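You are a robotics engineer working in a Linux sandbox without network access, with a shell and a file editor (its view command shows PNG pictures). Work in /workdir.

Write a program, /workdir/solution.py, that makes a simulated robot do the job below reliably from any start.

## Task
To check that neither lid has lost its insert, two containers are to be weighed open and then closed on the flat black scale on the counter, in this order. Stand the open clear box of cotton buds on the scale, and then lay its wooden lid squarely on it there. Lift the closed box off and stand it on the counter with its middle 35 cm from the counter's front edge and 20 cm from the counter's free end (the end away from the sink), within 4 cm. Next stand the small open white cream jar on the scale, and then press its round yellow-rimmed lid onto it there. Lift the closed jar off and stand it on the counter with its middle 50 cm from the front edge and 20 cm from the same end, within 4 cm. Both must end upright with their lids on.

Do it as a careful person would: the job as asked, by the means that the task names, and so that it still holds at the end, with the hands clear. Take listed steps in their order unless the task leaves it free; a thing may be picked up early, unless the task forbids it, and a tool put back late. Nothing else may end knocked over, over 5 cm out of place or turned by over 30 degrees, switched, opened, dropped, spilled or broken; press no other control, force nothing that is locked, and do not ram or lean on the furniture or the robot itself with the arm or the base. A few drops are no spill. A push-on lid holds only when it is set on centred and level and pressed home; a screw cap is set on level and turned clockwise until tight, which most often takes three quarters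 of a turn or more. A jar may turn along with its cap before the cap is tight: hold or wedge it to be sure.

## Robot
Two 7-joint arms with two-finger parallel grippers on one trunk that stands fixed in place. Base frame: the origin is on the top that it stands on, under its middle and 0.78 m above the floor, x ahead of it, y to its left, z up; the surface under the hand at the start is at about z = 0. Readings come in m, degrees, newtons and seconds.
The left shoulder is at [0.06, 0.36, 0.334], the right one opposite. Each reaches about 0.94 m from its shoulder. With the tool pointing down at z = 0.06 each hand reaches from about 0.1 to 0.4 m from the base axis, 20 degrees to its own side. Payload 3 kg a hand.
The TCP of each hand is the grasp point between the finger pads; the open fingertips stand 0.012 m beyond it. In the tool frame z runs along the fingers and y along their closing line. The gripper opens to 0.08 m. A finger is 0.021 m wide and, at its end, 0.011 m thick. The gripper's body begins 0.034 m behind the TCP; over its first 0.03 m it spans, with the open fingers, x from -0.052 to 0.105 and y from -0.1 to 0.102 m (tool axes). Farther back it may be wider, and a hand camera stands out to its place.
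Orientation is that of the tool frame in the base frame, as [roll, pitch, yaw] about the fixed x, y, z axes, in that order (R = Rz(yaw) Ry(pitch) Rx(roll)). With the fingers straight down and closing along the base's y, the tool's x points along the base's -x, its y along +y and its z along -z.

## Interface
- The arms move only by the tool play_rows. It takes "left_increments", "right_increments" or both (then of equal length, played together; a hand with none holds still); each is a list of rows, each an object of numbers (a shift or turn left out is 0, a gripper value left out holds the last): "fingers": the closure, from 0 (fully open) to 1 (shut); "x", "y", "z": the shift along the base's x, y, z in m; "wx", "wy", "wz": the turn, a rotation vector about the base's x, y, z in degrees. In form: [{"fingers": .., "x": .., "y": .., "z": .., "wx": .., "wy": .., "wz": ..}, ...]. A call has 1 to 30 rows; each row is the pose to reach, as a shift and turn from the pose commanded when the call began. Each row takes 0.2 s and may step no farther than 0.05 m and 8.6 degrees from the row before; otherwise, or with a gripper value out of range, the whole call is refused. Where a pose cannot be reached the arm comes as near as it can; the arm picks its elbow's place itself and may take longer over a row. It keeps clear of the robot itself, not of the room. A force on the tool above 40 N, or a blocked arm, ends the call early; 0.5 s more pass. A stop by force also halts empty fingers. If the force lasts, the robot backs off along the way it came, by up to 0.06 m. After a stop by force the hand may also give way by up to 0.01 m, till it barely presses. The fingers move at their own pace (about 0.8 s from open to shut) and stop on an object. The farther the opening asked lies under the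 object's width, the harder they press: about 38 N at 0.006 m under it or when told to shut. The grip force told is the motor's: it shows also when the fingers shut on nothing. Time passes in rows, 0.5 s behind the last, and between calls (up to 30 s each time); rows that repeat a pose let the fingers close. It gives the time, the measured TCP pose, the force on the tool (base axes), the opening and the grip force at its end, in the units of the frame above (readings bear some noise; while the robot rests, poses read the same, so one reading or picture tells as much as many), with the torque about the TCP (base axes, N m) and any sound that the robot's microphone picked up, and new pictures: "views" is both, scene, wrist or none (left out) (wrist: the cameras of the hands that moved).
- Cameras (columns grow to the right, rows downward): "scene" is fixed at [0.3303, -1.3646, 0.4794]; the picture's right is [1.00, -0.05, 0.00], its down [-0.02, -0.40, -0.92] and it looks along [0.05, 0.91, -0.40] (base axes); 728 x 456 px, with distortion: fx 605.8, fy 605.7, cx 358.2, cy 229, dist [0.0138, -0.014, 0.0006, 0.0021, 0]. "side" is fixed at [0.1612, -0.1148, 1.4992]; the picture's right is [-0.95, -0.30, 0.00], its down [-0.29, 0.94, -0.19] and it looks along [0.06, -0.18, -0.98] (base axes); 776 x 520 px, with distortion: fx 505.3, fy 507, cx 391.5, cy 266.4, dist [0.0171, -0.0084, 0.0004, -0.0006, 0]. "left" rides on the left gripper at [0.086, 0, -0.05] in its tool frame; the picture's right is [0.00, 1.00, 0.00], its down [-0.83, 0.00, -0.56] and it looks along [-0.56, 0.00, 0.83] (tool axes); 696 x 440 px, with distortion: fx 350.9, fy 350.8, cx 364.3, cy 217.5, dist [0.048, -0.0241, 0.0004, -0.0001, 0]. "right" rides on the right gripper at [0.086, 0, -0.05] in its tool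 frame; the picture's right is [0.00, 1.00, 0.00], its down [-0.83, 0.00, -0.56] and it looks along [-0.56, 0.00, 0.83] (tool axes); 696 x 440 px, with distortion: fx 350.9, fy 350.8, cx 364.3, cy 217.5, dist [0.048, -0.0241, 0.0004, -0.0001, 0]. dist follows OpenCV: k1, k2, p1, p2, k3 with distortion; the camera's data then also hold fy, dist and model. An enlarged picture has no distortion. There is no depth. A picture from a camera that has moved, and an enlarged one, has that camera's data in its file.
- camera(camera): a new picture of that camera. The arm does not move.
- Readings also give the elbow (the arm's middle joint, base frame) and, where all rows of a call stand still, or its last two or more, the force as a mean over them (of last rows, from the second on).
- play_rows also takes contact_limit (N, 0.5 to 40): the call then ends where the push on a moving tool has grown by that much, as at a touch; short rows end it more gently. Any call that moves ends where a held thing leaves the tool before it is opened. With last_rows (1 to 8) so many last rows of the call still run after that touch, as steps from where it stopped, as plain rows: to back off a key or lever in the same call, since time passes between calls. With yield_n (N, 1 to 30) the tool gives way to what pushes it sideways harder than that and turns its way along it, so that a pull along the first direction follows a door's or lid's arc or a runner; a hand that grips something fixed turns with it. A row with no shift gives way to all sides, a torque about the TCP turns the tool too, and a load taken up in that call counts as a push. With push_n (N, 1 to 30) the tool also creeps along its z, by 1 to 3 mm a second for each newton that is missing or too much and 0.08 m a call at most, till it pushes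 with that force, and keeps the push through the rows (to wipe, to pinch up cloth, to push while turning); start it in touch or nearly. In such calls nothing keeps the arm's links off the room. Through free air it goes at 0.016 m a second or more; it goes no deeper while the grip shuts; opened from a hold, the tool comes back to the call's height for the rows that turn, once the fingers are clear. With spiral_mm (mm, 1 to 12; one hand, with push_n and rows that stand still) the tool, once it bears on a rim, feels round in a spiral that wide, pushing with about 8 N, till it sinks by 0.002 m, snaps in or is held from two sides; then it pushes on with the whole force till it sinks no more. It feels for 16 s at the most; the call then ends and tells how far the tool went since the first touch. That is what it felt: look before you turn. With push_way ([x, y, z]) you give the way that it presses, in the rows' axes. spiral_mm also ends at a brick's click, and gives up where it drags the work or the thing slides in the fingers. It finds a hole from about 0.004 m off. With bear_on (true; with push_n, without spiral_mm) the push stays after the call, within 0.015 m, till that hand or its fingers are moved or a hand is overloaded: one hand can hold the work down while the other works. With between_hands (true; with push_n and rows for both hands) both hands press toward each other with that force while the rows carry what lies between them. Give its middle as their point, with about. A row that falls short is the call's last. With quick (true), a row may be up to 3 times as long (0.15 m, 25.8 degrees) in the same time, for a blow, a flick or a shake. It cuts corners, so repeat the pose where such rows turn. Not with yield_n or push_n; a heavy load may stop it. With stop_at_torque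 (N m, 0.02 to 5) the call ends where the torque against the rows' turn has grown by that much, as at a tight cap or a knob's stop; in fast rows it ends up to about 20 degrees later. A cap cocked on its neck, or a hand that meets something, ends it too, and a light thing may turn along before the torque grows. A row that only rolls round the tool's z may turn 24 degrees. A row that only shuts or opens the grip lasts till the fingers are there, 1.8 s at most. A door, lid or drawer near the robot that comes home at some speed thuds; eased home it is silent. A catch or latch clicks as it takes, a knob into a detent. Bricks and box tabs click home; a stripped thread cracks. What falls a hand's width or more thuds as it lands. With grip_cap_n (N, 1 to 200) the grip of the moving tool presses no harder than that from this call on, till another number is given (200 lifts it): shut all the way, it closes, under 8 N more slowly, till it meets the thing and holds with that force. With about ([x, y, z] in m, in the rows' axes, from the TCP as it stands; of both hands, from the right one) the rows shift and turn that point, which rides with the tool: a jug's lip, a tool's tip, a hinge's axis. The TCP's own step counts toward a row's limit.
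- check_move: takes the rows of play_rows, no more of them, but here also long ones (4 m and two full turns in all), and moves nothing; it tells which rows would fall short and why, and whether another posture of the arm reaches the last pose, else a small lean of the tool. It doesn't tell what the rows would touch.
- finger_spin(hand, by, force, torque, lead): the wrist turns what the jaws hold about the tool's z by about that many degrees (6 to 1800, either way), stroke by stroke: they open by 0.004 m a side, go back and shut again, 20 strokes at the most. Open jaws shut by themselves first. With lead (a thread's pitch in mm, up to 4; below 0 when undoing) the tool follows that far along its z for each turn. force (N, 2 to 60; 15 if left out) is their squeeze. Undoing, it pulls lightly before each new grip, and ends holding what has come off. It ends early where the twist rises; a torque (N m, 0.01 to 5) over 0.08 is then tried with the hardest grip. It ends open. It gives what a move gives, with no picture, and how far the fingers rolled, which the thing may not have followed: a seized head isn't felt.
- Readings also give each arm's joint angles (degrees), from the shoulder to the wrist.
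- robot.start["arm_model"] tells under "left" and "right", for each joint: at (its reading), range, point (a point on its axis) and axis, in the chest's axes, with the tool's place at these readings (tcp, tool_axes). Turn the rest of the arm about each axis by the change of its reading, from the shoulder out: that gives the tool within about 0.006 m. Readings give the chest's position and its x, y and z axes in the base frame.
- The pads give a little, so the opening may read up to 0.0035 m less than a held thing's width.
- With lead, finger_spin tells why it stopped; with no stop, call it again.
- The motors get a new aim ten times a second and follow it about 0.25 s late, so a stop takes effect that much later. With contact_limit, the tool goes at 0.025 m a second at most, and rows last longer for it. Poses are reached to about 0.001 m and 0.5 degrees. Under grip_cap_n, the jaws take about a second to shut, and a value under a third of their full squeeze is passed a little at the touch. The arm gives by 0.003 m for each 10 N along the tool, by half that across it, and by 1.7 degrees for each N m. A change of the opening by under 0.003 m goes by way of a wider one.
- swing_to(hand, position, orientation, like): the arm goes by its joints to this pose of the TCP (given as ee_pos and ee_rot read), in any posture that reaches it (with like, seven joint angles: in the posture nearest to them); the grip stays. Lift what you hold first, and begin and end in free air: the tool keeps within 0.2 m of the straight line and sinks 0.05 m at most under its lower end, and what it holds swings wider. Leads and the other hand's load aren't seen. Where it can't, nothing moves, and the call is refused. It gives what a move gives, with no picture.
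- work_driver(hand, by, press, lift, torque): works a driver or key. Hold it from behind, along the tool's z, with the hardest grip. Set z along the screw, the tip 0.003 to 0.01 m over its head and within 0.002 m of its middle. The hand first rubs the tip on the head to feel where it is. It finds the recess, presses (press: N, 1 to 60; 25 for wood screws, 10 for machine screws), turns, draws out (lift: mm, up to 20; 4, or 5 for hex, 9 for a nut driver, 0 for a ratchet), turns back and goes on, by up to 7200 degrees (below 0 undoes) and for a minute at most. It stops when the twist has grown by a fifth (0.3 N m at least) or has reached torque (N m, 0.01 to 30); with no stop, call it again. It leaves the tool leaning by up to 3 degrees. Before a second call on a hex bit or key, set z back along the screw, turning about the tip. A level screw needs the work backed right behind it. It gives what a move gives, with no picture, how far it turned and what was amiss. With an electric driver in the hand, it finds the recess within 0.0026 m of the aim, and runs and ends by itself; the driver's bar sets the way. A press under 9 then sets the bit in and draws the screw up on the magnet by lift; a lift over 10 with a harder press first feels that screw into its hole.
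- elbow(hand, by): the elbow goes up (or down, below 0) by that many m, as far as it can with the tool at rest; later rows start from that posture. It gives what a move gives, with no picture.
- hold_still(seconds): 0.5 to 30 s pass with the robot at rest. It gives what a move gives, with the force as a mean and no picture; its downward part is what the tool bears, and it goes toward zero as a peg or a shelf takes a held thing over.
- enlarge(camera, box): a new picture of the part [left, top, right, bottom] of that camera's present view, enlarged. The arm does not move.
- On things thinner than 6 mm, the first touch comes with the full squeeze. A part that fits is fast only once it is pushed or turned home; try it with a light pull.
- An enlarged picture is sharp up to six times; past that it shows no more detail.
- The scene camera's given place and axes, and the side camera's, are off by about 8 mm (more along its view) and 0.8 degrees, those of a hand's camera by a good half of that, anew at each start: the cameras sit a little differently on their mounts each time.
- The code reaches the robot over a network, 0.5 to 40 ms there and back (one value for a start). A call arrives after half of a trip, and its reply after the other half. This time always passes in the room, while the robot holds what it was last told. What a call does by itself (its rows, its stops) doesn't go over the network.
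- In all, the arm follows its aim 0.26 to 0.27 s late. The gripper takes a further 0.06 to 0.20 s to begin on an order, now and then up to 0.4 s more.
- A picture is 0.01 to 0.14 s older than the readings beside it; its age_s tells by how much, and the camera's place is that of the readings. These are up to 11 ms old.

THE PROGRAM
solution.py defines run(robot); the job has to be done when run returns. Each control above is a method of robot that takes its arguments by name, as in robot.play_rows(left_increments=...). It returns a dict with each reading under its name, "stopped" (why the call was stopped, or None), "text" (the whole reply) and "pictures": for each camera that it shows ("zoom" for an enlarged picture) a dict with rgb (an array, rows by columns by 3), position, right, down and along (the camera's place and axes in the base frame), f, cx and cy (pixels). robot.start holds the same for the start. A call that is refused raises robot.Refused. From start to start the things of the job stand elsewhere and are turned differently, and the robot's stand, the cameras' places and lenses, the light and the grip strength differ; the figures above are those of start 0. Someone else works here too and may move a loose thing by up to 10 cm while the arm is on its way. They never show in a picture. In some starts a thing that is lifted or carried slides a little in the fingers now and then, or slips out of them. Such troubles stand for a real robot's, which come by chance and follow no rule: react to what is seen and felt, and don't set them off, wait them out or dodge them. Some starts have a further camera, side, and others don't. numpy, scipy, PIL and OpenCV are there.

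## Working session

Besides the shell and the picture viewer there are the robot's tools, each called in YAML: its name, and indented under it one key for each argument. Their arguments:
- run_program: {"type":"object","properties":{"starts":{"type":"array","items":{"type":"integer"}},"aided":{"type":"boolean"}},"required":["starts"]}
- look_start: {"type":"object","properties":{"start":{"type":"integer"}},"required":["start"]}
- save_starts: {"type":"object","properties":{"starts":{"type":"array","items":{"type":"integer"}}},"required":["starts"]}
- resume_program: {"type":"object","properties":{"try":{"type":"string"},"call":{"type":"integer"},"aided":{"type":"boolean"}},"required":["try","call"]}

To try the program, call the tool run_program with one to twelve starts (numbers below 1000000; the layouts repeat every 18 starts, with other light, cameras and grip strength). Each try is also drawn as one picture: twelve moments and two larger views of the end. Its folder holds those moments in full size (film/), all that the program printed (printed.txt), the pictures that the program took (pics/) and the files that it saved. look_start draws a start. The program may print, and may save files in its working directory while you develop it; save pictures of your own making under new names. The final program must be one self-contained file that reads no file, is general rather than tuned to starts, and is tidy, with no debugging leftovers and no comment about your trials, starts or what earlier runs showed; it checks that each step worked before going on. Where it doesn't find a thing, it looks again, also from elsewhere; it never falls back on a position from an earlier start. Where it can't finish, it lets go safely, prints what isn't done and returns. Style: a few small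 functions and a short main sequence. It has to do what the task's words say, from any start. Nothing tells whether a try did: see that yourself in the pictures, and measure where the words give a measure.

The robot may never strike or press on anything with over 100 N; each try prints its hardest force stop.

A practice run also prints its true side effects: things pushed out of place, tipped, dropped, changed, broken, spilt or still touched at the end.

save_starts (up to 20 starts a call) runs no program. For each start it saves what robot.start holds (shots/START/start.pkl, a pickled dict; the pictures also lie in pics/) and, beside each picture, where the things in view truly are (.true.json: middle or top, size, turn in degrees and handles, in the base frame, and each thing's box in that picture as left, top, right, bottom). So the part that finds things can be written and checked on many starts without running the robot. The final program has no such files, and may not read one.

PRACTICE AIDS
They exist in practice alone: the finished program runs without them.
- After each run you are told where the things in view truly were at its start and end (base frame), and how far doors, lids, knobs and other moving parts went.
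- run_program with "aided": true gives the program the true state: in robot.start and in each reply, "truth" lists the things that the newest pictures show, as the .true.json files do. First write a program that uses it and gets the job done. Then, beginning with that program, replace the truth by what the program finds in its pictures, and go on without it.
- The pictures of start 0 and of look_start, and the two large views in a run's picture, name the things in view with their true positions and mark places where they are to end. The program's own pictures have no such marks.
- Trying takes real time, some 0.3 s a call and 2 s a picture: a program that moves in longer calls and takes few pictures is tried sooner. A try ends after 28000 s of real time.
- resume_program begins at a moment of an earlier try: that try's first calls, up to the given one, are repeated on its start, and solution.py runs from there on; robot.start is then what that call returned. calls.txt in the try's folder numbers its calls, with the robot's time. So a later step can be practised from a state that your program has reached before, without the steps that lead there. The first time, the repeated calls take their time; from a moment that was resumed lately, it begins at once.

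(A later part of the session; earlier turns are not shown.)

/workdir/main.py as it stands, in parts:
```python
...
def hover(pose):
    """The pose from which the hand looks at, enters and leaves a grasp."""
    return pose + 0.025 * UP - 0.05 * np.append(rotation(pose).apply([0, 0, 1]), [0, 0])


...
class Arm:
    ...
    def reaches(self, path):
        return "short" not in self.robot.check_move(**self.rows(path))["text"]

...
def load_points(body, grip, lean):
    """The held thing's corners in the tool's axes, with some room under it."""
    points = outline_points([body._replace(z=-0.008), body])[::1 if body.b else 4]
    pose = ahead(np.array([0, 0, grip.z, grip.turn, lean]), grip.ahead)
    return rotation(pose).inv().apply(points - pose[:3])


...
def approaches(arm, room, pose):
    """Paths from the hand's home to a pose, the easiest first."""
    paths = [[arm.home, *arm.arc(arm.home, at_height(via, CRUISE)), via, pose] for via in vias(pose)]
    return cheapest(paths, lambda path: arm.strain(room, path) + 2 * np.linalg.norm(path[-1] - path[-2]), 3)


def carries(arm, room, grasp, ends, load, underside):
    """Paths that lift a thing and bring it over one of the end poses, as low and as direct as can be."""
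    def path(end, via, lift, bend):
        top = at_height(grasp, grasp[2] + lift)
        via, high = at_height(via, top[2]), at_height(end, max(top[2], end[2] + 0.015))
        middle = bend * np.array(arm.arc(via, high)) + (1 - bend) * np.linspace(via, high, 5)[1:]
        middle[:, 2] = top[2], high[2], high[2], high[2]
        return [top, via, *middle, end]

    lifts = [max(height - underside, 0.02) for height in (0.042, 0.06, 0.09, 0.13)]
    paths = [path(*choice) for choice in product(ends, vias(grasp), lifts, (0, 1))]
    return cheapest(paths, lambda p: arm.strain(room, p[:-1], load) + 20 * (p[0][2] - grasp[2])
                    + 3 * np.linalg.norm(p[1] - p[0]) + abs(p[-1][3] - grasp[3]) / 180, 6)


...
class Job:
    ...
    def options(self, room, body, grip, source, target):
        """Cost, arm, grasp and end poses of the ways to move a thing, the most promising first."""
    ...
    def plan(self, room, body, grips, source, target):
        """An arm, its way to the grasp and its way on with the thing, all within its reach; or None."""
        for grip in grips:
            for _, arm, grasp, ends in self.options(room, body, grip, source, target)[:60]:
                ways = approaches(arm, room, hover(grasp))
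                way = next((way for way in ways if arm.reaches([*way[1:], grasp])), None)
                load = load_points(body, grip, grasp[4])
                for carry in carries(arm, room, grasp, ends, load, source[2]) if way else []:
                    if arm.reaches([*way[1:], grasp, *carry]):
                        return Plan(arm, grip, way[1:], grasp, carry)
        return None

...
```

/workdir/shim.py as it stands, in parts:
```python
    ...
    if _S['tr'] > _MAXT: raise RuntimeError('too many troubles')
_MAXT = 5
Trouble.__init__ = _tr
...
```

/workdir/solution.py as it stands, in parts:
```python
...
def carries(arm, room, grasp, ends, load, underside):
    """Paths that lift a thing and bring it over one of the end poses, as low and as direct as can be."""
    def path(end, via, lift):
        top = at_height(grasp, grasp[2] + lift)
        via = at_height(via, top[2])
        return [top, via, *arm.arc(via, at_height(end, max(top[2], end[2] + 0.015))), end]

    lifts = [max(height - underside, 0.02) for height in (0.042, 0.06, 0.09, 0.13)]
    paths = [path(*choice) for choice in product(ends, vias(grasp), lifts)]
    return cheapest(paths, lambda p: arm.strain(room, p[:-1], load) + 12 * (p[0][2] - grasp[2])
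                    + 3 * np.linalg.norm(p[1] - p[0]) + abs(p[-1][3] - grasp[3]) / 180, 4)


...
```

```bash
cd /workdir; python - <<'E'
s=open('/workdir/main.py').read()
def rep(a,b,n=1):
    global s
    assert s.count(a)==n,(s.count(a),a)
    s=s.replace(a,b)
rep("def carries(arm, room, grasp, ends, load, underside):","def carries(arm, room, grasp, ends, load, lifts):")
rep('''    lifts = [max(height - underside, 0.02) for height in (0.042, 0.06, 0.09, 0.13)]
''','')
rep('''        for grip in grips:
            for _, arm, grasp, ends in self.options(room, body, grip, source, target)[:60]:
                ways = approaches(arm, room, hover(grasp))
                way = next((way for way in ways if arm.reaches([*way[1:], grasp])), None)
                load = load_points(body, grip, grasp[4])
                for carry in carries(arm, room, grasp, ends, load, source[2]) if way else []:
''','''        for grip, heights in product(grips, ((0.042, 0.06), (0.075, 0.1, 0.13))):
            lifts = {max(height - source[2], 0.02) for height in heights}
            for _, arm, grasp, ends in self.options(room, body, grip, source, target)[:60]:
                paths = carries(arm, room, grasp, ends, load_points(body, grip, grasp[4]), lifts)
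                ways = approaches(arm, room, hover(grasp)) if paths else []
                way = next((way for way in ways if arm.reaches([*way[1:], grasp])), None)
                for carry in paths if way else []:
''')
rep("abs(p[-1][3] - grasp[3]) / 180, 6)","abs(p[-1][3] - grasp[3]) / 180, 4)")
open('/workdir/main.py','w').write(s)
E
(python t8.py 0 1 2 3 4 5 6 7 8 > v/a.txt & python t8.py 9 10 11 12 13 14 15 16 17 > v/b.txt; wait); cat v/a.txt v/b.txt | awk '/==/{printf "\n%s ",$2; next} {n=$1; if($0~/None/){printf "%s:None ",n} else {match($0,/lift [0-9.]+/); printf "%s:%s(%ss) ",n,substr($0,RSTART+5,RLENGTH-5),$NF}}' | cut -c1-105; cat main.py shim.py > solution.py; sed -i 's/^_MAXT = 5/_MAXT = 8/' solution.py; cp main.py main_v4.py
```

```text
0 box:0.06(0.3s) wooden:None closed:0.02(0.2s) jar:0.06(0.3s) yellow:0.042(0.2s) closed:0.02(0.2s) 
1 box:0.042(0.4s) wooden:0.042(0.1s) closed:0.02(0.2s) jar:0.042(0.6s) yellow:0.042(0.2s) closed:0.02(0.5
2 box:0.042(0.6s) wooden:None closed:0.02(0.3s) jar:0.13(1.4s) yellow:0.042(0.2s) closed:0.02(0.4s) 
3 box:0.042(0.4s) wooden:0.042(0.2s) closed:0.02(0.3s) jar:0.06(0.5s) yellow:0.042(0.2s) closed:0.02(0.4s
4 box:0.042(0.4s) wooden:0.042(0.1s) closed:0.02(0.2s) jar:0.042(0.4s) yellow:0.042(0.2s) closed:0.02(0.4
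5 box:0.042(0.5s) wooden:0.042(0.1s) closed:0.02(0.2s) jar:0.042(0.5s) yellow:0.042(0.2s) closed:0.02(0.4
6 box:0.042(0.3s) wooden:0.042(0.1s) closed:0.02(0.2s) jar:0.042(0.3s) yellow:0.042(0.3s) closed:0.02(0.3
7 box:0.042(0.6s) wooden:None closed:0.02(0.2s) jar:0.042(0.6s) yellow:0.042(1.1s) closed:0.02(0.4s) 
8 box:0.042(0.5s) wooden:None closed:0.02(0.2s) jar:0.042(0.5s) yellow:0.042(0.2s) closed:0.02(0.4s) 
9 box:0.042(0.5s) wooden:None closed:0.02(0.4s) jar:0.13(1.0s) yellow:0.042(0.2s) closed:0.02(0.4s) 
10 box:0.042(0.5s) wooden:0.042(0.2s) closed:0.02(0.2s) jar:0.13(1.7s) yellow:0.042(0.5s) closed:0.02(0.4
11 box:0.042(0.4s) wooden:0.06(0.1s) closed:0.02(0.2s) jar:0.06(0.5s) yellow:0.042(0.2s) closed:0.02(0.4s
12 box:0.042(0.7s) wooden:0.042(0.8s) closed:0.02(0.4s) jar:0.042(0.6s) yellow:0.042(0.3s) closed:0.02(0.
13 box:0.042(0.4s) wooden:0.042(0.1s) closed:0.02(0.2s) jar:0.042(0.5s) yellow:0.042(0.2s) closed:0.02(0.
14 box:0.042(0.7s) wooden:0.042(0.6s) closed:0.02(0.3s) jar:0.042(0.6s) yellow:0.042(0.3s) closed:0.02(0.
15 box:0.042(0.7s) wooden:0.06(0.1s) closed:0.02(0.3s) jar:0.042(0.7s) yellow:0.042(0.2s) closed:0.02(0.5
16 box:0.042(0.5s) wooden:None closed:0.02(0.2s) jar:0.13(3.0s) yellow:0.042(0.5s) closed:0.02(0.3s) 
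17 box:0.042(0.6s) wooden:0.042(0.1s) closed:0.02(0.2s) jar:0.042(0.6s) yellow:0.042(0.3s) closed:0.02(0.
```

run_program:
  starts: [92,99,100,106,93,96,97,101,102,103,107,91]
  aided: false

```text
start 92: the program ran to its end; ended at 380 s after 186 calls; force stops 0; side effects: none; picture: runs/017_start92/film.png
truly, at the start (base frame, m): cotton bud box middle [0.475, 0.11, 0.02], turned 0.0 degrees; bathroom scale pan top [0.27, -0.072, 0.024], turned 0.0 degrees; cotton bud box lid middle [0.643, -0.014, 0.006], turned -104.0 degrees; bathroom counter top [0.32, 0.285, 0.0], turned 0.0 degrees; body butter jar middle [0.173, 0.153, 0.025], turned 118.0 degrees; lid middle [0.61, 0.21, 0.202], turned -90.0 degrees; conditioner bottle flip lid middle [0.61, -0.26, 0.2], turned to -0.0 degrees (shut 0.0, open 150.0); conditioner bottle middle [0.61, -0.26, 0.097], turned -90.0 degrees; mouthwash bottle middle [0.61, 0.21, 0.107], turned -90.0 degrees; lid middle [0.51, -0.16, 0.005], turned 0.0 degrees; cotton bud middle [0.477, 0.124, 0.006], turned 0.0 degrees; cotton bud middle [0.475, 0.119, 0.006], turned 0.0 degrees; cotton bud middle [0.475, 0.136, 0.006], turned 0.0 degrees; cotton bud middle [0.477, 0.107, 0.006], turned 0.0 degrees; cotton bud middle [0.473, 0.13, 0.006], turned 0.0 degrees; cotton bud middle [0.473, 0.113, 0.006], turned 0.0 degrees
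truly, at the end (base frame, m): cotton bud box middle [0.287, -0.348, 0.02], turned -30.0 degrees; bathroom scale pan top [0.27, -0.072, 0.024], turned 0.0 degrees; cotton bud box lid middle [0.286, -0.347, 0.042], turned -30.0 degrees; bathroom counter top [0.32, 0.285, 0.0], turned 0.0 degrees; body butter jar middle [0.437, -0.35, 0.025], turned 115.0 degrees; soap pump middle [0.414, 0.42, 0.165], slid to -0.0 (shut 0.0, open 0.016); soap pump collar middle [0.43, 0.42, 0.076], turned 0.0 degrees; conditioner bottle flip lid middle [0.61, -0.26, 0.2], turned to -0.0 degrees (shut 0.0, open 150.0); tilting mirror glass middle [0.6, 0.53, 0.19], turned to 0.0 degrees (shut 0.0, open 40.0); lid middle [0.61, 0.21, 0.202], turned -90.0 degrees; soap dispenser middle [0.43, 0.42, 0.068], turned 0.0 degrees; lid middle [0.437, -0.35, 0.048], turned 0.0 degrees
truly, parts that move: conditioner bottle flip lid turns from 0 (shut) to 150 (open) degrees: -0 at the start, -0 to -0 on the way, -0 at the end; soap pump slides from 0 (shut) to 16 (open) mm: -0 at the start, -0 to -0 on the way, -0 at the end; tilting mirror glass turns from 0 (shut) to 40 (open) degrees: 0 at the start, 0 to 0 on the way, 0 at the end; right upper drawer slides from 0 (shut) to 410 (open) mm: 0 at the start, 0 to 0 on the way, 0 at the end
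Both containers were weighed open and closed, and stand shut at their places.

start 99: the program ran to its end; ended at 429 s after 359 calls; force stops 0; side effects: none; picture: runs/017_start99/film.png
truly, at the start (base frame, m): cotton bud box middle [0.475, 0.11, 0.02], turned 0.0 degrees; bathroom scale pan top [0.27, -0.072, 0.024], turned 0.0 degrees; cotton bud box lid middle [0.618, 0.021, 0.006], turned 46.0 degrees; bathroom counter top [0.32, 0.285, 0.0], turned 0.0 degrees; body butter jar middle [0.105, 0.222, 0.025], turned 25.0 degrees; lid middle [0.61, 0.21, 0.202], turned -90.0 degrees; conditioner bottle flip lid middle [0.61, -0.26, 0.2], turned to -0.0 degrees (shut 0.0, open 150.0); mouthwash bottle middle [0.61, 0.21, 0.107], turned -90.0 degrees; soap pump middle [0.414, 0.42, 0.165], slid to -0.0 (shut 0.0, open 0.016); tumbler middle [0.5, 0.3, 0.046], turned -90.0 degrees; toothpaste tube middle [0.63, 0.35, 0.083], turned -90.0 degrees; conditioner bottle middle [0.61, -0.26, 0.097], turned -90.0 degrees; soap pump collar middle [0.43, 0.42, 0.076], turned 0.0 degrees; tilting mirror glass middle [0.6, 0.53, 0.19], turned to 0.0 degrees (shut 0.0, open 40.0); cotton bud middle [0.475, 0.136, 0.006], turned 0.0 degrees; soap dispenser middle [0.43, 0.42, 0.068], turned 0.0 degrees
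truly, at the end (base frame, m): cotton bud box middle [0.286, -0.354, 0.02], turned -32.0 degrees; bathroom scale pan top [0.27, -0.072, 0.024], turned 0.0 degrees; cotton bud box lid middle [0.285, -0.355, 0.042], turned -31.0 degrees; bathroom counter top [0.32, 0.285, 0.0], turned 0.0 degrees; body butter jar middle [0.435, -0.357, 0.025], turned 21.0 degrees; soap pump middle [0.414, 0.42, 0.165], slid to -0.0 (shut 0.0, open 0.016); soap pump collar middle [0.43, 0.42, 0.076], turned 0.0 degrees; conditioner bottle flip lid middle [0.61, -0.26, 0.2], turned to -0.0 degrees (shut 0.0, open 150.0); tilting mirror glass middle [0.6, 0.53, 0.19], turned to 0.0 degrees (shut 0.0, open 40.0); lid middle [0.61, 0.21, 0.202], turned -90.0 degrees; soap dispenser middle [0.43, 0.42, 0.068], turned 0.0 degrees; lid middle [0.435, -0.357, 0.048], turned 1.0 degrees
truly, parts that move: conditioner bottle flip lid turns from 0 (shut) to 150 (open) degrees: -0 at the start, -0 to -0 on the way, -0 at the end; soap pump slides from 0 (shut) to 16 (open) mm: -0 at the start, -0 to -0 on the way, -0 at the end; tilting mirror glass turns from 0 (shut) to 40 (open) degrees: 0 at the start, 0 to 0 on the way, 0 at the end
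Both containers were weighed open and closed, and stand shut at their places.

start 100: the program ran to its end; ended at 1821 s after 804 calls; force stops 0; side effects: none; picture: runs/017_start100/film.png
truly, at the start (base frame, m): cotton bud box middle [0.475, 0.11, 0.02], turned 0.0 degrees; bathroom scale pan top [0.27, -0.072, 0.024], turned 0.0 degrees; cotton bud box lid middle [0.617, -0.058, 0.006], turned 159.0 degrees; bathroom counter top [0.32, 0.285, 0.0], turned 0.0 degrees; body butter jar middle [0.159, 0.174, 0.025], turned -179.0 degrees; conditioner bottle flip lid middle [0.61, -0.26, 0.2], turned to -0.0 degrees (shut 0.0, open 150.0); lid middle [0.61, 0.21, 0.202], turned -90.0 degrees; conditioner bottle middle [0.61, -0.26, 0.097], turned -90.0 degrees; mouthwash bottle middle [0.61, 0.21, 0.107], turned -90.0 degrees; succulent middle [0.635, -0.46, 0.053], turned -90.0 degrees; lid middle [0.51, -0.16, 0.005], turned 0.0 degrees; cotton bud middle [0.477, 0.124, 0.006], turned 0.0 degrees; cotton bud middle [0.477, 0.107, 0.006], turned 0.0 degrees; cotton bud middle [0.475, 0.119, 0.006], turned 0.0 degrees; cotton bud middle [0.475, 0.136, 0.006], turned 0.0 degrees; cotton bud middle [0.475, 0.101, 0.006], turned 0.0 degrees
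truly, at the end (base frame, m): cotton bud box middle [0.275, -0.088, 0.044], turned -30.0 degrees; bathroom scale pan top [0.27, -0.072, 0.024], turned 0.0 degrees; cotton bud box lid middle [0.274, -0.088, 0.066], turned 149.0 degrees; bathroom counter top [0.32, 0.285, 0.0], turned 0.0 degrees; body butter jar middle [0.159, 0.174, 0.025], turned -179.0 degrees; soap pump middle [0.414, 0.42, 0.165], slid to -0.0 (shut 0.0, open 0.016); soap pump collar middle [0.43, 0.42, 0.076], turned 0.0 degrees; conditioner bottle flip lid middle [0.61, -0.26, 0.2], turned to -0.0 degrees (shut 0.0, open 150.0); tilting mirror glass middle [0.6, 0.53, 0.19], turned to 0.0 degrees (shut 0.0, open 40.0); lid middle [0.61, 0.21, 0.202], turned -90.0 degrees; soap dispenser middle [0.43, 0.42, 0.068], turned 0.0 degrees
truly, parts that move: conditioner bottle flip lid turns from 0 (shut) to 150 (open) degrees: -0 at the start, -0 to -0 on the way, -0 at the end; soap pump slides from 0 (shut) to 16 (open) mm: -0 at the start, -0 to -0 on the way, -0 at the end; tilting mirror glass turns from 0 (shut) to 40 (open) degrees: 0 at the start, 0 to 0 on the way, 0 at the end
Looking again: the left hand lost what it held.
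Looking again: the box does not stay as it is put.
Looking again: the box does not stay as it is put.
Looking again: the box does not stay as it is put.
Looking again: the box does not stay as it is put.
Looking again: the box does not stay as it is put.
Looking again: the box does not stay as it is put.
Looking again: the box does not stay as it is put.
CRASH ')
                         ^^^^^^^^^^^^^^^^^^^^^^^^^^^^^^^^^^^^^^^
RuntimeError: too many troubles

start 106: the program ran to its end; ended at 438 s after 227 calls; force stops 0; side effects: none; picture: runs/017_start106/film.png
truly, at the start (base frame, m): cotton bud box middle [0.489, 0.22, 0.02], turned -110.0 degrees; bathroom scale pan top [0.27, 0.028, 0.024], turned 0.0 degrees; cotton bud box lid middle [0.643, 0.035, 0.006], turned -65.0 degrees; bathroom counter top [0.32, 0.385, 0.0], turned 0.0 degrees; body butter jar middle [0.167, 0.222, 0.025], turned -130.0 degrees; lid middle [0.61, 0.31, 0.202], turned -90.0 degrees; conditioner bottle flip lid middle [0.61, -0.16, 0.2], turned to -0.0 degrees (shut 0.0, open 150.0); mouthwash bottle middle [0.61, 0.31, 0.107], turned -90.0 degrees; conditioner bottle middle [0.61, -0.16, 0.097], turned -90.0 degrees; toothpaste tube middle [0.63, 0.45, 0.083], turned -90.0 degrees; tumbler middle [0.5, 0.4, 0.046], turned -90.0 degrees; soap pump middle [0.414, 0.52, 0.165], slid to -0.0 (shut 0.0, open 0.016); soap pump collar middle [0.43, 0.52, 0.076], turned 0.0 degrees; lid middle [0.51, -0.06, 0.005], turned 0.0 degrees; cotton bud middle [0.509, 0.215, 0.006], turned -110.0 degrees; cotton bud middle [0.514, 0.211, 0.006], turned -110.0 degrees
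truly, at the end (base frame, m): cotton bud box middle [0.283, -0.254, 0.02], turned -31.0 degrees; bathroom scale pan top [0.27, 0.028, 0.024], turned 0.0 degrees; cotton bud box lid middle [0.285, -0.254, 0.042], turned -31.0 degrees; bathroom counter top [0.32, 0.385, 0.0], turned 0.0 degrees; body butter jar middle [0.433, -0.258, 0.025], turned -128.0 degrees; soap pump middle [0.414, 0.52, 0.165], slid to -0.0 (shut 0.0, open 0.016); lid middle [0.61, 0.31, 0.202], turned -90.0 degrees; soap pump collar middle [0.43, 0.52, 0.076], turned 0.0 degrees; conditioner bottle flip lid middle [0.61, -0.16, 0.2], turned to -0.0 degrees (shut 0.0, open 150.0)
truly, parts that move: conditioner bottle flip lid turns from 0 (shut) to 150 (open) degrees: -0 at the start, -0 to -0 on the way, -0 at the end; soap pump slides from 0 (shut) to 16 (open) mm: -0 at the start, -0 to -0 on the way, -0 at the end; tilting mirror glass turns from 0 (shut) to 40 (open) degrees: 0 at the start, 0 to 0 on the way, 0 at the end
Both containers were weighed open and closed, and stand shut at their places.

start 93: the program ran to its end; ended at 401 s after 192 calls; force stops 0; side effects: none; picture: runs/017_start93/film.png
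truly, at the start (base frame, m): cotton bud box middle [0.475, -0.49, 0.02], turned 0.0 degrees; bathroom scale pan top [0.27, -0.672, 0.024], turned 0.0 degrees; cotton bud box lid middle [0.631, -0.677, 0.006], turned 164.0 degrees; bathroom counter top [0.32, -0.315, 0.0], turned 0.0 degrees; body butter jar middle [0.111, -0.226, 0.025], turned -30.0 degrees; tilting mirror glass middle [0.6, -0.07, 0.19], turned to 0.0 degrees (shut 0.0, open 40.0); soap pump middle [0.414, -0.18, 0.165], slid to -0.0 (shut 0.0, open 0.016); soap pump collar middle [0.43, -0.18, 0.076], turned 0.0 degrees; lid middle [0.61, -0.39, 0.202], turned -90.0 degrees; cotton bud middle [0.475, -0.516, 0.006], turned 0.0 degrees; cotton bud middle [0.473, -0.504, 0.006], turned 0.0 degrees; cotton bud middle [0.477, -0.51, 0.006], turned 0.0 degrees; cotton bud middle [0.475, -0.499, 0.006], turned 0.0 degrees; cotton bud middle [0.477, -0.493, 0.006], turned 0.0 degrees; cotton bud middle [0.473, -0.487, 0.006], turned 0.0 degrees; cotton bud middle [0.475, -0.481, 0.006], turned 0.0 degrees
truly, at the end (base frame, m): cotton bud box middle [0.287, -0.941, 0.02], turned 30.0 degrees; bathroom scale pan top [0.27, -0.672, 0.024], turned 0.0 degrees; cotton bud box lid middle [0.285, -0.94, 0.042], turned -150.0 degrees; bathroom counter top [0.32, -0.315, 0.0], turned 0.0 degrees; body butter jar middle [0.436, -0.942, 0.025], turned -89.0 degrees; ceiling light switch middle [0.51, 0.509, 0.427], turned to 7.0 degrees (shut -7.0, open 7.0); mirror light switch middle [0.56, 0.509, 0.427], turned to 7.0 degrees (shut -7.0, open 7.0); fan switch middle [0.61, 0.509, 0.427], turned to -7.0 degrees (shut -7.0, open 7.0); hair dryer plug middle [0.51, 0.508, 0.17], turned 0.0 degrees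; soap pump middle [0.414, -0.18, 0.165], slid to -0.0 (shut 0.0, open 0.016); lid middle [0.61, -0.39, 0.202], turned -90.0 degrees; worn brush head middle [0.6, 0.27, 0.202], turned 0.0 degrees; soap pump collar middle [0.43, -0.18, 0.076], turned 0.0 degrees; toothbrush charger plug middle [0.63, 0.508, 0.17], turned 0.0 degrees
truly, parts that move: tilting mirror glass turns from 0 (shut) to 40 (open) degrees: 0 at the start, 0 to 0 on the way, 0 at the end; soap pump slides from 0 (shut) to 16 (open) mm: -0 at the start, -0 to -0 on the way, -0 at the end; conditioner bottle flip lid turns from 0 (shut) to 150 (open) degrees: -0 at the start, -0 to -0 on the way, -0 at the end; left upper drawer slides from 0 (shut) to 410 (open) mm: 0 at the start, 0 to 0 on the way, 0 at the end; right upper drawer slides from 0 (shut) to 410 (open) mm: 0 at the start, 0 to 0 on the way, 0 at the end; ceiling light switch turns from -7 (shut) to 7 (open) degrees: 7 at the start, 7 to 7 on the way, 7 at the end; mirror light switch turns from -7 (shut) to 7 (open) degrees: 7 at the start, 7 to 7 on the way, 7 at the end; fan switch turns from -7 (shut) to 7 (open) degrees: -7 at the start, -7 to -7 on the way, -7 at the end
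Looking again: a finger met something beside the wooden lid.
Both containers were weighed open and closed, and stand shut at their places.

start 96: the program ran to its end; ended at 546 s after 290 calls; force stops 0; side effects: none; picture: runs/017_start96/film.png
truly, at the start (base frame, m): cotton bud box middle [0.493, -0.383, 0.02], turned -21.0 degrees; bathroom scale pan top [0.27, -0.572, 0.024], turned 0.0 degrees; cotton bud box lid middle [0.483, -0.549, 0.006], turned -90.0 degrees; bathroom counter top [0.32, -0.215, 0.0], turned 0.0 degrees; body butter jar middle [0.054, -0.15, 0.025], turned 120.0 degrees; tilting mirror glass middle [0.6, 0.03, 0.19], turned to 0.0 degrees (shut 0.0, open 40.0); soap pump middle [0.414, -0.08, 0.165], slid to -0.0 (shut 0.0, open 0.016); soap pump collar middle [0.43, -0.08, 0.076], turned 0.0 degrees; cotton bud middle [0.483, -0.407, 0.006], turned -21.0 degrees; lid middle [0.61, -0.29, 0.202], turned -90.0 degrees; cotton bud middle [0.487, -0.403, 0.006], turned -21.0 degrees; cotton bud middle [0.486, -0.396, 0.006], turned -21.0 degrees; cotton bud middle [0.49, -0.391, 0.006], turned -22.0 degrees; cotton bud middle [0.494, -0.386, 0.006], turned -22.0 degrees; cotton bud middle [0.492, -0.38, 0.006], turned -21.0 degrees; lid middle [0.51, -0.66, 0.005], turned 0.0 degrees
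truly, at the end (base frame, m): cotton bud box middle [0.292, -0.851, 0.02], turned 43.0 degrees; bathroom scale pan top [0.27, -0.572, 0.024], turned 0.0 degrees; cotton bud box lid middle [0.292, -0.848, 0.042], turned -137.0 degrees; bathroom counter top [0.32, -0.215, 0.0], turned 0.0 degrees; body butter jar middle [0.439, -0.851, 0.025], turned 78.0 degrees; ceiling light switch middle [0.51, 0.609, 0.427], turned to 7.0 degrees (shut -7.0, open 7.0); mirror light switch middle [0.56, 0.609, 0.427], turned to 7.0 degrees (shut -7.0, open 7.0); fan switch middle [0.61, 0.609, 0.427], turned to -7.0 degrees (shut -7.0, open 7.0); worn brush head middle [0.6, 0.37, 0.202], turned 0.0 degrees; lid middle [0.61, -0.29, 0.202], turned -90.0 degrees; soap pump middle [0.414, -0.08, 0.165], slid to -0.0 (shut 0.0, open 0.016)
truly, parts that move: tilting mirror glass turns from 0 (shut) to 40 (open) degrees: 0 at the start, 0 to 0 on the way, 0 at the end; soap pump slides from 0 (shut) to 16 (open) mm: -0 at the start, -0 to -0 on the way, -0 at the end; conditioner bottle flip lid turns from 0 (shut) to 150 (open) degrees: -0 at the start, -0 to -0 on the way, -0 at the end; ceiling light switch turns from -7 (shut) to 7 (open) degrees: 7 at the start, 7 to 7 on the way, 7 at the end; mirror light switch turns from -7 (shut) to 7 (open) degrees: 7 at the start, 7 to 7 on the way, 7 at the end; fan switch turns from -7 (shut) to 7 (open) degrees: -7 at the start, -7 to -7 on the way, -7 at the end; toothbrush button slides from 0 (shut) to 2 (open) mm: -0 at the start, -0 to -0 on the way, -0 at the end; right upper drawer slides from 0 (shut) to 410 (open) mm: 0 at the start, 0 to 0 on the way, 0 at the end
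Looking again: a finger met something beside the wooden lid.
Looking again: a finger met something beside the jar.
Both containers were weighed open and closed, and stand shut at their places.

start 97: the program ran to its end; ended at 400 s after 223 calls; force stops 0; side effects: none; picture: runs/017_start97/film.png
truly, at the start (base frame, m): cotton bud box middle [0.475, 0.21, 0.02], turned 0.0 degrees; bathroom scale pan top [0.27, 0.028, 0.024], turned 0.0 degrees; cotton bud box lid middle [0.599, 0.141, 0.006], turned -51.0 degrees; bathroom counter top [0.32, 0.385, 0.0], turned 0.0 degrees; body butter jar middle [0.174, 0.247, 0.025], turned -142.0 degrees; conditioner bottle flip lid middle [0.61, -0.16, 0.2], turned to -0.0 degrees (shut 0.0, open 150.0); lid middle [0.61, 0.31, 0.202], turned -90.0 degrees; conditioner bottle middle [0.61, -0.16, 0.097], turned -90.0 degrees; lid middle [0.51, -0.06, 0.005], turned 0.0 degrees; mouthwash bottle middle [0.61, 0.31, 0.107], turned -90.0 degrees; bathroom scale middle [0.27, 0.01, 0.012], turned 0.0 degrees; tumbler middle [0.5, 0.4, 0.046], turned -90.0 degrees; soap pump collar middle [0.43, 0.52, 0.076], turned 0.0 degrees; cotton bud middle [0.475, 0.236, 0.006], turned 0.0 degrees; cotton bud middle [0.473, 0.23, 0.006], turned 0.0 degrees; cotton bud middle [0.477, 0.224, 0.006], turned 0.0 degrees
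truly, at the end (base frame, m): cotton bud box middle [0.277, -0.253, 0.02], turned -15.0 degrees; bathroom scale pan top [0.27, 0.028, 0.024], turned 0.0 degrees; cotton bud box lid middle [0.278, -0.253, 0.042], turned -15.0 degrees; bathroom counter top [0.32, 0.385, 0.0], turned 0.0 degrees; body butter jar middle [0.43, -0.252, 0.025], turned -145.0 degrees; soap pump middle [0.414, 0.52, 0.165], slid to -0.0 (shut 0.0, open 0.016); lid middle [0.61, 0.31, 0.202], turned -90.0 degrees; soap pump collar middle [0.43, 0.52, 0.076], turned 0.0 degrees
truly, parts that move: conditioner bottle flip lid turns from 0 (shut) to 150 (open) degrees: -0 at the start, -0 to -0 on the way, -0 at the end; soap pump slides from 0 (shut) to 16 (open) mm: -0 at the start, -0 to -0 on the way, -0 at the end; tilting mirror glass turns from 0 (shut) to 40 (open) degrees: 0 at the start, 0 to 0 on the way, 0 at the end
Both containers were weighed open and closed, and stand shut at their places.

start 101: the program ran to its end; ended at 375 s after 292 calls; force stops 0; side effects: none; picture: runs/017_start101/film.png
truly, at the start (base frame, m): cotton bud box middle [0.468, 0.125, 0.02], turned 24.0 degrees; bathroom scale pan top [0.27, -0.072, 0.024], turned 0.0 degrees; cotton bud box lid middle [0.491, -0.031, 0.006], turned -152.0 degrees; bathroom counter top [0.32, 0.285, 0.0], turned 0.0 degrees; body butter jar middle [0.024, 0.136, 0.025], turned -99.0 degrees; lid middle [0.61, 0.21, 0.202], turned -90.0 degrees; conditioner bottle flip lid middle [0.61, -0.26, 0.2], turned to -0.0 degrees (shut 0.0, open 150.0); mouthwash bottle middle [0.61, 0.21, 0.107], turned -90.0 degrees; toothpaste tube middle [0.63, 0.35, 0.083], turned -90.0 degrees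; conditioner bottle middle [0.61, -0.26, 0.097], turned -90.0 degrees; tumbler middle [0.5, 0.3, 0.046], turned -90.0 degrees; soap pump middle [0.414, 0.42, 0.165], slid to -0.0 (shut 0.0, open 0.016); tilting mirror glass middle [0.6, 0.53, 0.19], turned to 0.0 degrees (shut 0.0, open 40.0); soap pump collar middle [0.43, 0.42, 0.076], turned 0.0 degrees; cotton bud middle [0.464, 0.139, 0.006], turned 24.0 degrees; cotton bud middle [0.458, 0.149, 0.006], turned 23.0 degrees
truly, at the end (base frame, m): cotton bud box middle [0.281, -0.355, 0.02], turned -29.0 degrees; bathroom scale pan top [0.27, -0.072, 0.024], turned 0.0 degrees; cotton bud box lid middle [0.282, -0.355, 0.042], turned 151.0 degrees; bathroom counter top [0.32, 0.285, 0.0], turned 0.0 degrees; body butter jar middle [0.431, -0.355, 0.025], turned -99.0 degrees; soap pump middle [0.414, 0.42, 0.165], slid to -0.0 (shut 0.0, open 0.016); soap pump collar middle [0.43, 0.42, 0.076], turned 0.0 degrees; conditioner bottle flip lid middle [0.61, -0.26, 0.2], turned to -0.0 degrees (shut 0.0, open 150.0); tilting mirror glass middle [0.6, 0.53, 0.19], turned to 0.0 degrees (shut 0.0, open 40.0); lid middle [0.61, 0.21, 0.202], turned -90.0 degrees; soap dispenser middle [0.43, 0.42, 0.068], turned 0.0 degrees; lid middle [0.431, -0.355, 0.048], turned 1.0 degrees
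truly, parts that move: conditioner bottle flip lid turns from 0 (shut) to 150 (open) degrees: -0 at the start, -0 to -0 on the way, -0 at the end; soap pump slides from 0 (shut) to 16 (open) mm: -0 at the start, -0 to -0 on the way, -0 at the end; tilting mirror glass turns from 0 (shut) to 40 (open) degrees: 0 at the start, 0 to 0 on the way, 0 at the end
Both containers were weighed open and closed, and stand shut at their places.

start 102: the program ran to its end; ended at 361 s after 215 calls; force stops 0; side effects: none; picture: runs/017_start102/film.png
truly, at the start (base frame, m): cotton bud box middle [0.458, 0.214, 0.02], turned 2.0 degrees; bathroom scale pan top [0.27, 0.028, 0.024], turned 0.0 degrees; cotton bud box lid middle [0.557, 0.047, 0.006], turned 151.0 degrees; bathroom counter top [0.32, 0.385, 0.0], turned 0.0 degrees; body butter jar middle [0.04, 0.215, 0.025], turned -102.0 degrees; lid middle [0.61, 0.31, 0.202], turned -90.0 degrees; conditioner bottle flip lid middle [0.61, -0.16, 0.2], turned to -0.0 degrees (shut 0.0, open 150.0); mouthwash bottle middle [0.61, 0.31, 0.107], turned -90.0 degrees; conditioner bottle middle [0.61, -0.16, 0.097], turned -90.0 degrees; cotton bud middle [0.457, 0.24, 0.006], turned 2.0 degrees; cotton bud middle [0.459, 0.229, 0.006], turned 3.0 degrees; cotton bud middle [0.455, 0.234, 0.006], turned 2.0 degrees; cotton bud middle [0.458, 0.223, 0.006], turned 3.0 degrees; cotton bud middle [0.46, 0.211, 0.006], turned 2.0 degrees; cotton bud middle [0.456, 0.217, 0.006], turned 3.0 degrees; cotton bud middle [0.458, 0.205, 0.006], turned 2.0 degrees
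truly, at the end (base frame, m): cotton bud box middle [0.283, -0.247, 0.02], turned -15.0 degrees; bathroom scale pan top [0.27, 0.028, 0.024], turned 0.0 degrees; cotton bud box lid middle [0.285, -0.249, 0.042], turned 165.0 degrees; bathroom counter top [0.32, 0.385, 0.0], turned 0.0 degrees; body butter jar middle [0.435, -0.251, 0.025], turned -102.0 degrees; soap pump middle [0.414, 0.52, 0.165], slid to -0.0 (shut 0.0, open 0.016); lid middle [0.61, 0.31, 0.202], turned -90.0 degrees; soap pump collar middle [0.43, 0.52, 0.076], turned 0.0 degrees
truly, parts that move: conditioner bottle flip lid turns from 0 (shut) to 150 (open) degrees: -0 at the start, -0 to -0 on the way, -0 at the end; soap pump slides from 0 (shut) to 16 (open) mm: -0 at the start, -0 to -0 on the way, -0 at the end; tilting mirror glass turns from 0 (shut) to 40 (open) degrees: 0 at the start, 0 to 0 on the way, 0 at the end
Both containers were weighed open and closed, and stand shut at their places.

start 103: the program ran to its end; ended at 395 s after 463 calls; force stops 0; side effects: none; picture: runs/017_start103/film.png
truly, at the start (base frame, m): cotton bud box middle [0.494, 0.19, 0.02], turned -153.0 degrees; bathroom scale pan top [0.27, 0.028, 0.024], turned 0.0 degrees; cotton bud box lid middle [0.489, 0.067, 0.006], turned 14.0 degrees; bathroom counter top [0.32, 0.385, 0.0], turned 0.0 degrees; body butter jar middle [-0.014, 0.14, 0.025], turned -138.0 degrees; lid middle [0.61, 0.31, 0.202], turned -90.0 degrees; conditioner bottle flip lid middle [0.61, -0.16, 0.2], turned to -0.0 degrees (shut 0.0, open 150.0); mouthwash bottle middle [0.61, 0.31, 0.107], turned -90.0 degrees; conditioner bottle middle [0.61, -0.16, 0.097], turned -90.0 degrees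; succulent middle [0.635, -0.36, 0.053], turned -90.0 degrees; cotton bud middle [0.489, 0.204, 0.006], turned -153.0 degrees; cotton bud middle [0.497, 0.188, 0.006], turned -153.0 degrees; cotton bud middle [0.49, 0.198, 0.006], turned -154.0 degrees; cotton bud middle [0.498, 0.182, 0.006], turned -153.0 degrees; cotton bud middle [0.505, 0.173, 0.006], turned -154.0 degrees; cotton bud middle [0.491, 0.192, 0.006], turned -154.0 degrees
truly, at the end (base frame, m): cotton bud box middle [0.286, -0.249, 0.02], turned 149.0 degrees; bathroom scale pan top [0.27, 0.028, 0.024], turned 0.0 degrees; cotton bud box lid middle [0.285, -0.249, 0.042], turned -31.0 degrees; bathroom counter top [0.32, 0.385, 0.0], turned 0.0 degrees; body butter jar middle [0.433, -0.253, 0.025], turned -138.0 degrees; soap pump middle [0.414, 0.52, 0.165], slid to -0.0 (shut 0.0, open 0.016); lid middle [0.61, 0.31, 0.202], turned -90.0 degrees; soap pump collar middle [0.43, 0.52, 0.076], turned 0.0 degrees; conditioner bottle flip lid middle [0.61, -0.16, 0.2], turned to -0.0 degrees (shut 0.0, open 150.0)
truly, parts that move: conditioner bottle flip lid turns from 0 (shut) to 150 (open) degrees: -0 at the start, -0 to -0 on the way, -0 at the end; soap pump slides from 0 (shut) to 16 (open) mm: -0 at the start, -0 to -0 on the way, -0 at the end; tilting mirror glass turns from 0 (shut) to 40 (open) degrees: 0 at the start, 0 to 0 on the way, 0 at the end; right upper drawer slides from 0 (shut) to 410 (open) mm: 0 at the start, 0 to 0 on the way, 0 at the end; right lower drawer slides from 0 (shut) to 410 (open) mm: 0 at the start, 0 to 0 on the way, 0 at the end
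Both containers were weighed open and closed, and stand shut at their places.

start 107: the program ran to its end; ended at 408 s after 621 calls; force stops 0; side effects: none; picture: runs/017_start107/film.png
truly, at the start (base frame, m): cotton bud box middle [0.475, 0.11, 0.02], turned 0.0 degrees; bathroom scale pan top [0.27, -0.072, 0.024], turned 0.0 degrees; cotton bud box lid middle [0.609, -0.008, 0.006], turned -148.0 degrees; bathroom counter top [0.32, 0.285, 0.0], turned 0.0 degrees; body butter jar middle [0.018, 0.173, 0.025], turned -144.0 degrees; conditioner bottle flip lid middle [0.61, -0.26, 0.2], turned to -0.0 degrees (shut 0.0, open 150.0); lid middle [0.61, 0.21, 0.202], turned -90.0 degrees; conditioner bottle middle [0.61, -0.26, 0.097], turned -90.0 degrees; succulent middle [0.635, -0.46, 0.053], turned -90.0 degrees; mouthwash bottle middle [0.61, 0.21, 0.107], turned -90.0 degrees; lid middle [0.51, -0.16, 0.005], turned 0.0 degrees; soap pump middle [0.414, 0.42, 0.165], slid to -0.0 (shut 0.0, open 0.016); tumbler middle [0.5, 0.3, 0.046], turned -90.0 degrees; cotton bud middle [0.475, 0.136, 0.006], turned 0.0 degrees; soap pump collar middle [0.43, 0.42, 0.076], turned 0.0 degrees; cotton bud middle [0.473, 0.13, 0.006], turned 0.0 degrees
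truly, at the end (base frame, m): cotton bud box middle [0.284, -0.353, 0.02], turned -30.0 degrees; bathroom scale pan top [0.27, -0.072, 0.024], turned 0.0 degrees; cotton bud box lid middle [0.285, -0.353, 0.042], turned 150.0 degrees; bathroom counter top [0.32, 0.285, 0.0], turned 0.0 degrees; body butter jar middle [0.434, -0.355, 0.025], turned -143.0 degrees; soap pump middle [0.414, 0.42, 0.165], slid to -0.0 (shut 0.0, open 0.016); soap pump collar middle [0.43, 0.42, 0.076], turned 0.0 degrees; conditioner bottle flip lid middle [0.61, -0.26, 0.2], turned to -0.0 degrees (shut 0.0, open 150.0); tilting mirror glass middle [0.6, 0.53, 0.19], turned to 0.0 degrees (shut 0.0, open 40.0); lid middle [0.61, 0.21, 0.202], turned -90.0 degrees; soap dispenser middle [0.43, 0.42, 0.068], turned 0.0 degrees; lid middle [0.434, -0.355, 0.048], turned 1.0 degrees
truly, parts that move: conditioner bottle flip lid turns from 0 (shut) to 150 (open) degrees: -0 at the start, -0 to -0 on the way, -0 at the end; soap pump slides from 0 (shut) to 16 (open) mm: -0 at the start, -0 to -0 on the way, -0 at the end; tilting mirror glass turns from 0 (shut) to 40 (open) degrees: 0 at the start, 0 to 0 on the way, 0 at the end; right upper drawer slides from 0 (shut) to 410 (open) mm: 0 at the start, 0 to 0 on the way, 0 at the end
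Both containers were weighed open and closed, and stand shut at their places.

start 91: the program ran to its end; ended at 385 s after 259 calls; force stops 0; side effects: none; picture: runs/017_start91/film.png
truly, at the start (base frame, m): cotton bud box middle [0.426, 0.226, 0.02], turned -157.0 degrees; bathroom scale pan top [0.27, 0.028, 0.024], turned 0.0 degrees; cotton bud box lid middle [0.5, 0.092, 0.006], turned -108.0 degrees; bathroom counter top [0.32, 0.385, 0.0], turned 0.0 degrees; body butter jar middle [0.017, 0.18, 0.025], turned -167.0 degrees; lid middle [0.61, 0.31, 0.202], turned -90.0 degrees; conditioner bottle flip lid middle [0.61, -0.16, 0.2], turned to -0.0 degrees (shut 0.0, open 150.0); mouthwash bottle middle [0.61, 0.31, 0.107], turned -90.0 degrees; conditioner bottle middle [0.61, -0.16, 0.097], turned -90.0 degrees; cotton bud middle [0.436, 0.202, 0.006], turned -157.0 degrees; cotton bud middle [0.436, 0.208, 0.006], turned -157.0 degrees; cotton bud middle [0.43, 0.212, 0.006], turned -157.0 degrees; cotton bud middle [0.429, 0.218, 0.006], turned -156.0 degrees; cotton bud middle [0.429, 0.224, 0.006], turned -157.0 degrees; cotton bud middle [0.423, 0.228, 0.006], turned -157.0 degrees; cotton bud middle [0.423, 0.234, 0.006], turned -157.0 degrees
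truly, at the end (base frame, m): cotton bud box middle [0.287, -0.252, 0.02], turned 150.0 degrees; bathroom scale pan top [0.27, 0.028, 0.024], turned 0.0 degrees; cotton bud box lid middle [0.287, -0.253, 0.042], turned 150.0 degrees; bathroom counter top [0.32, 0.385, 0.0], turned 0.0 degrees; body butter jar middle [0.437, -0.253, 0.025], turned 106.0 degrees; soap pump middle [0.414, 0.52, 0.165], slid to -0.0 (shut 0.0, open 0.016); lid middle [0.61, 0.31, 0.202], turned -90.0 degrees; soap pump collar middle [0.43, 0.52, 0.076], turned 0.0 degrees
truly, parts that move: conditioner bottle flip lid turns from 0 (shut) to 150 (open) degrees: -0 at the start, -0 to -0 on the way, -0 at the end; soap pump slides from 0 (shut) to 16 (open) mm: -0 at the start, -0 to -0 on the way, -0 at the end; tilting mirror glass turns from 0 (shut) to 40 (open) degrees: 0 at the start, 0 to 0 on the way, 0 at the end; right upper drawer slides from 0 (shut) to 410 (open) mm: 0 at the start, 0 to 0 on the way, 0 at the end; right lower drawer slides from 0 (shut) to 410 (open) mm: 0 at the start, 0 to 0 on the way, 0 at the end
Both containers were weighed open and closed, and stand shut at their places.
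```

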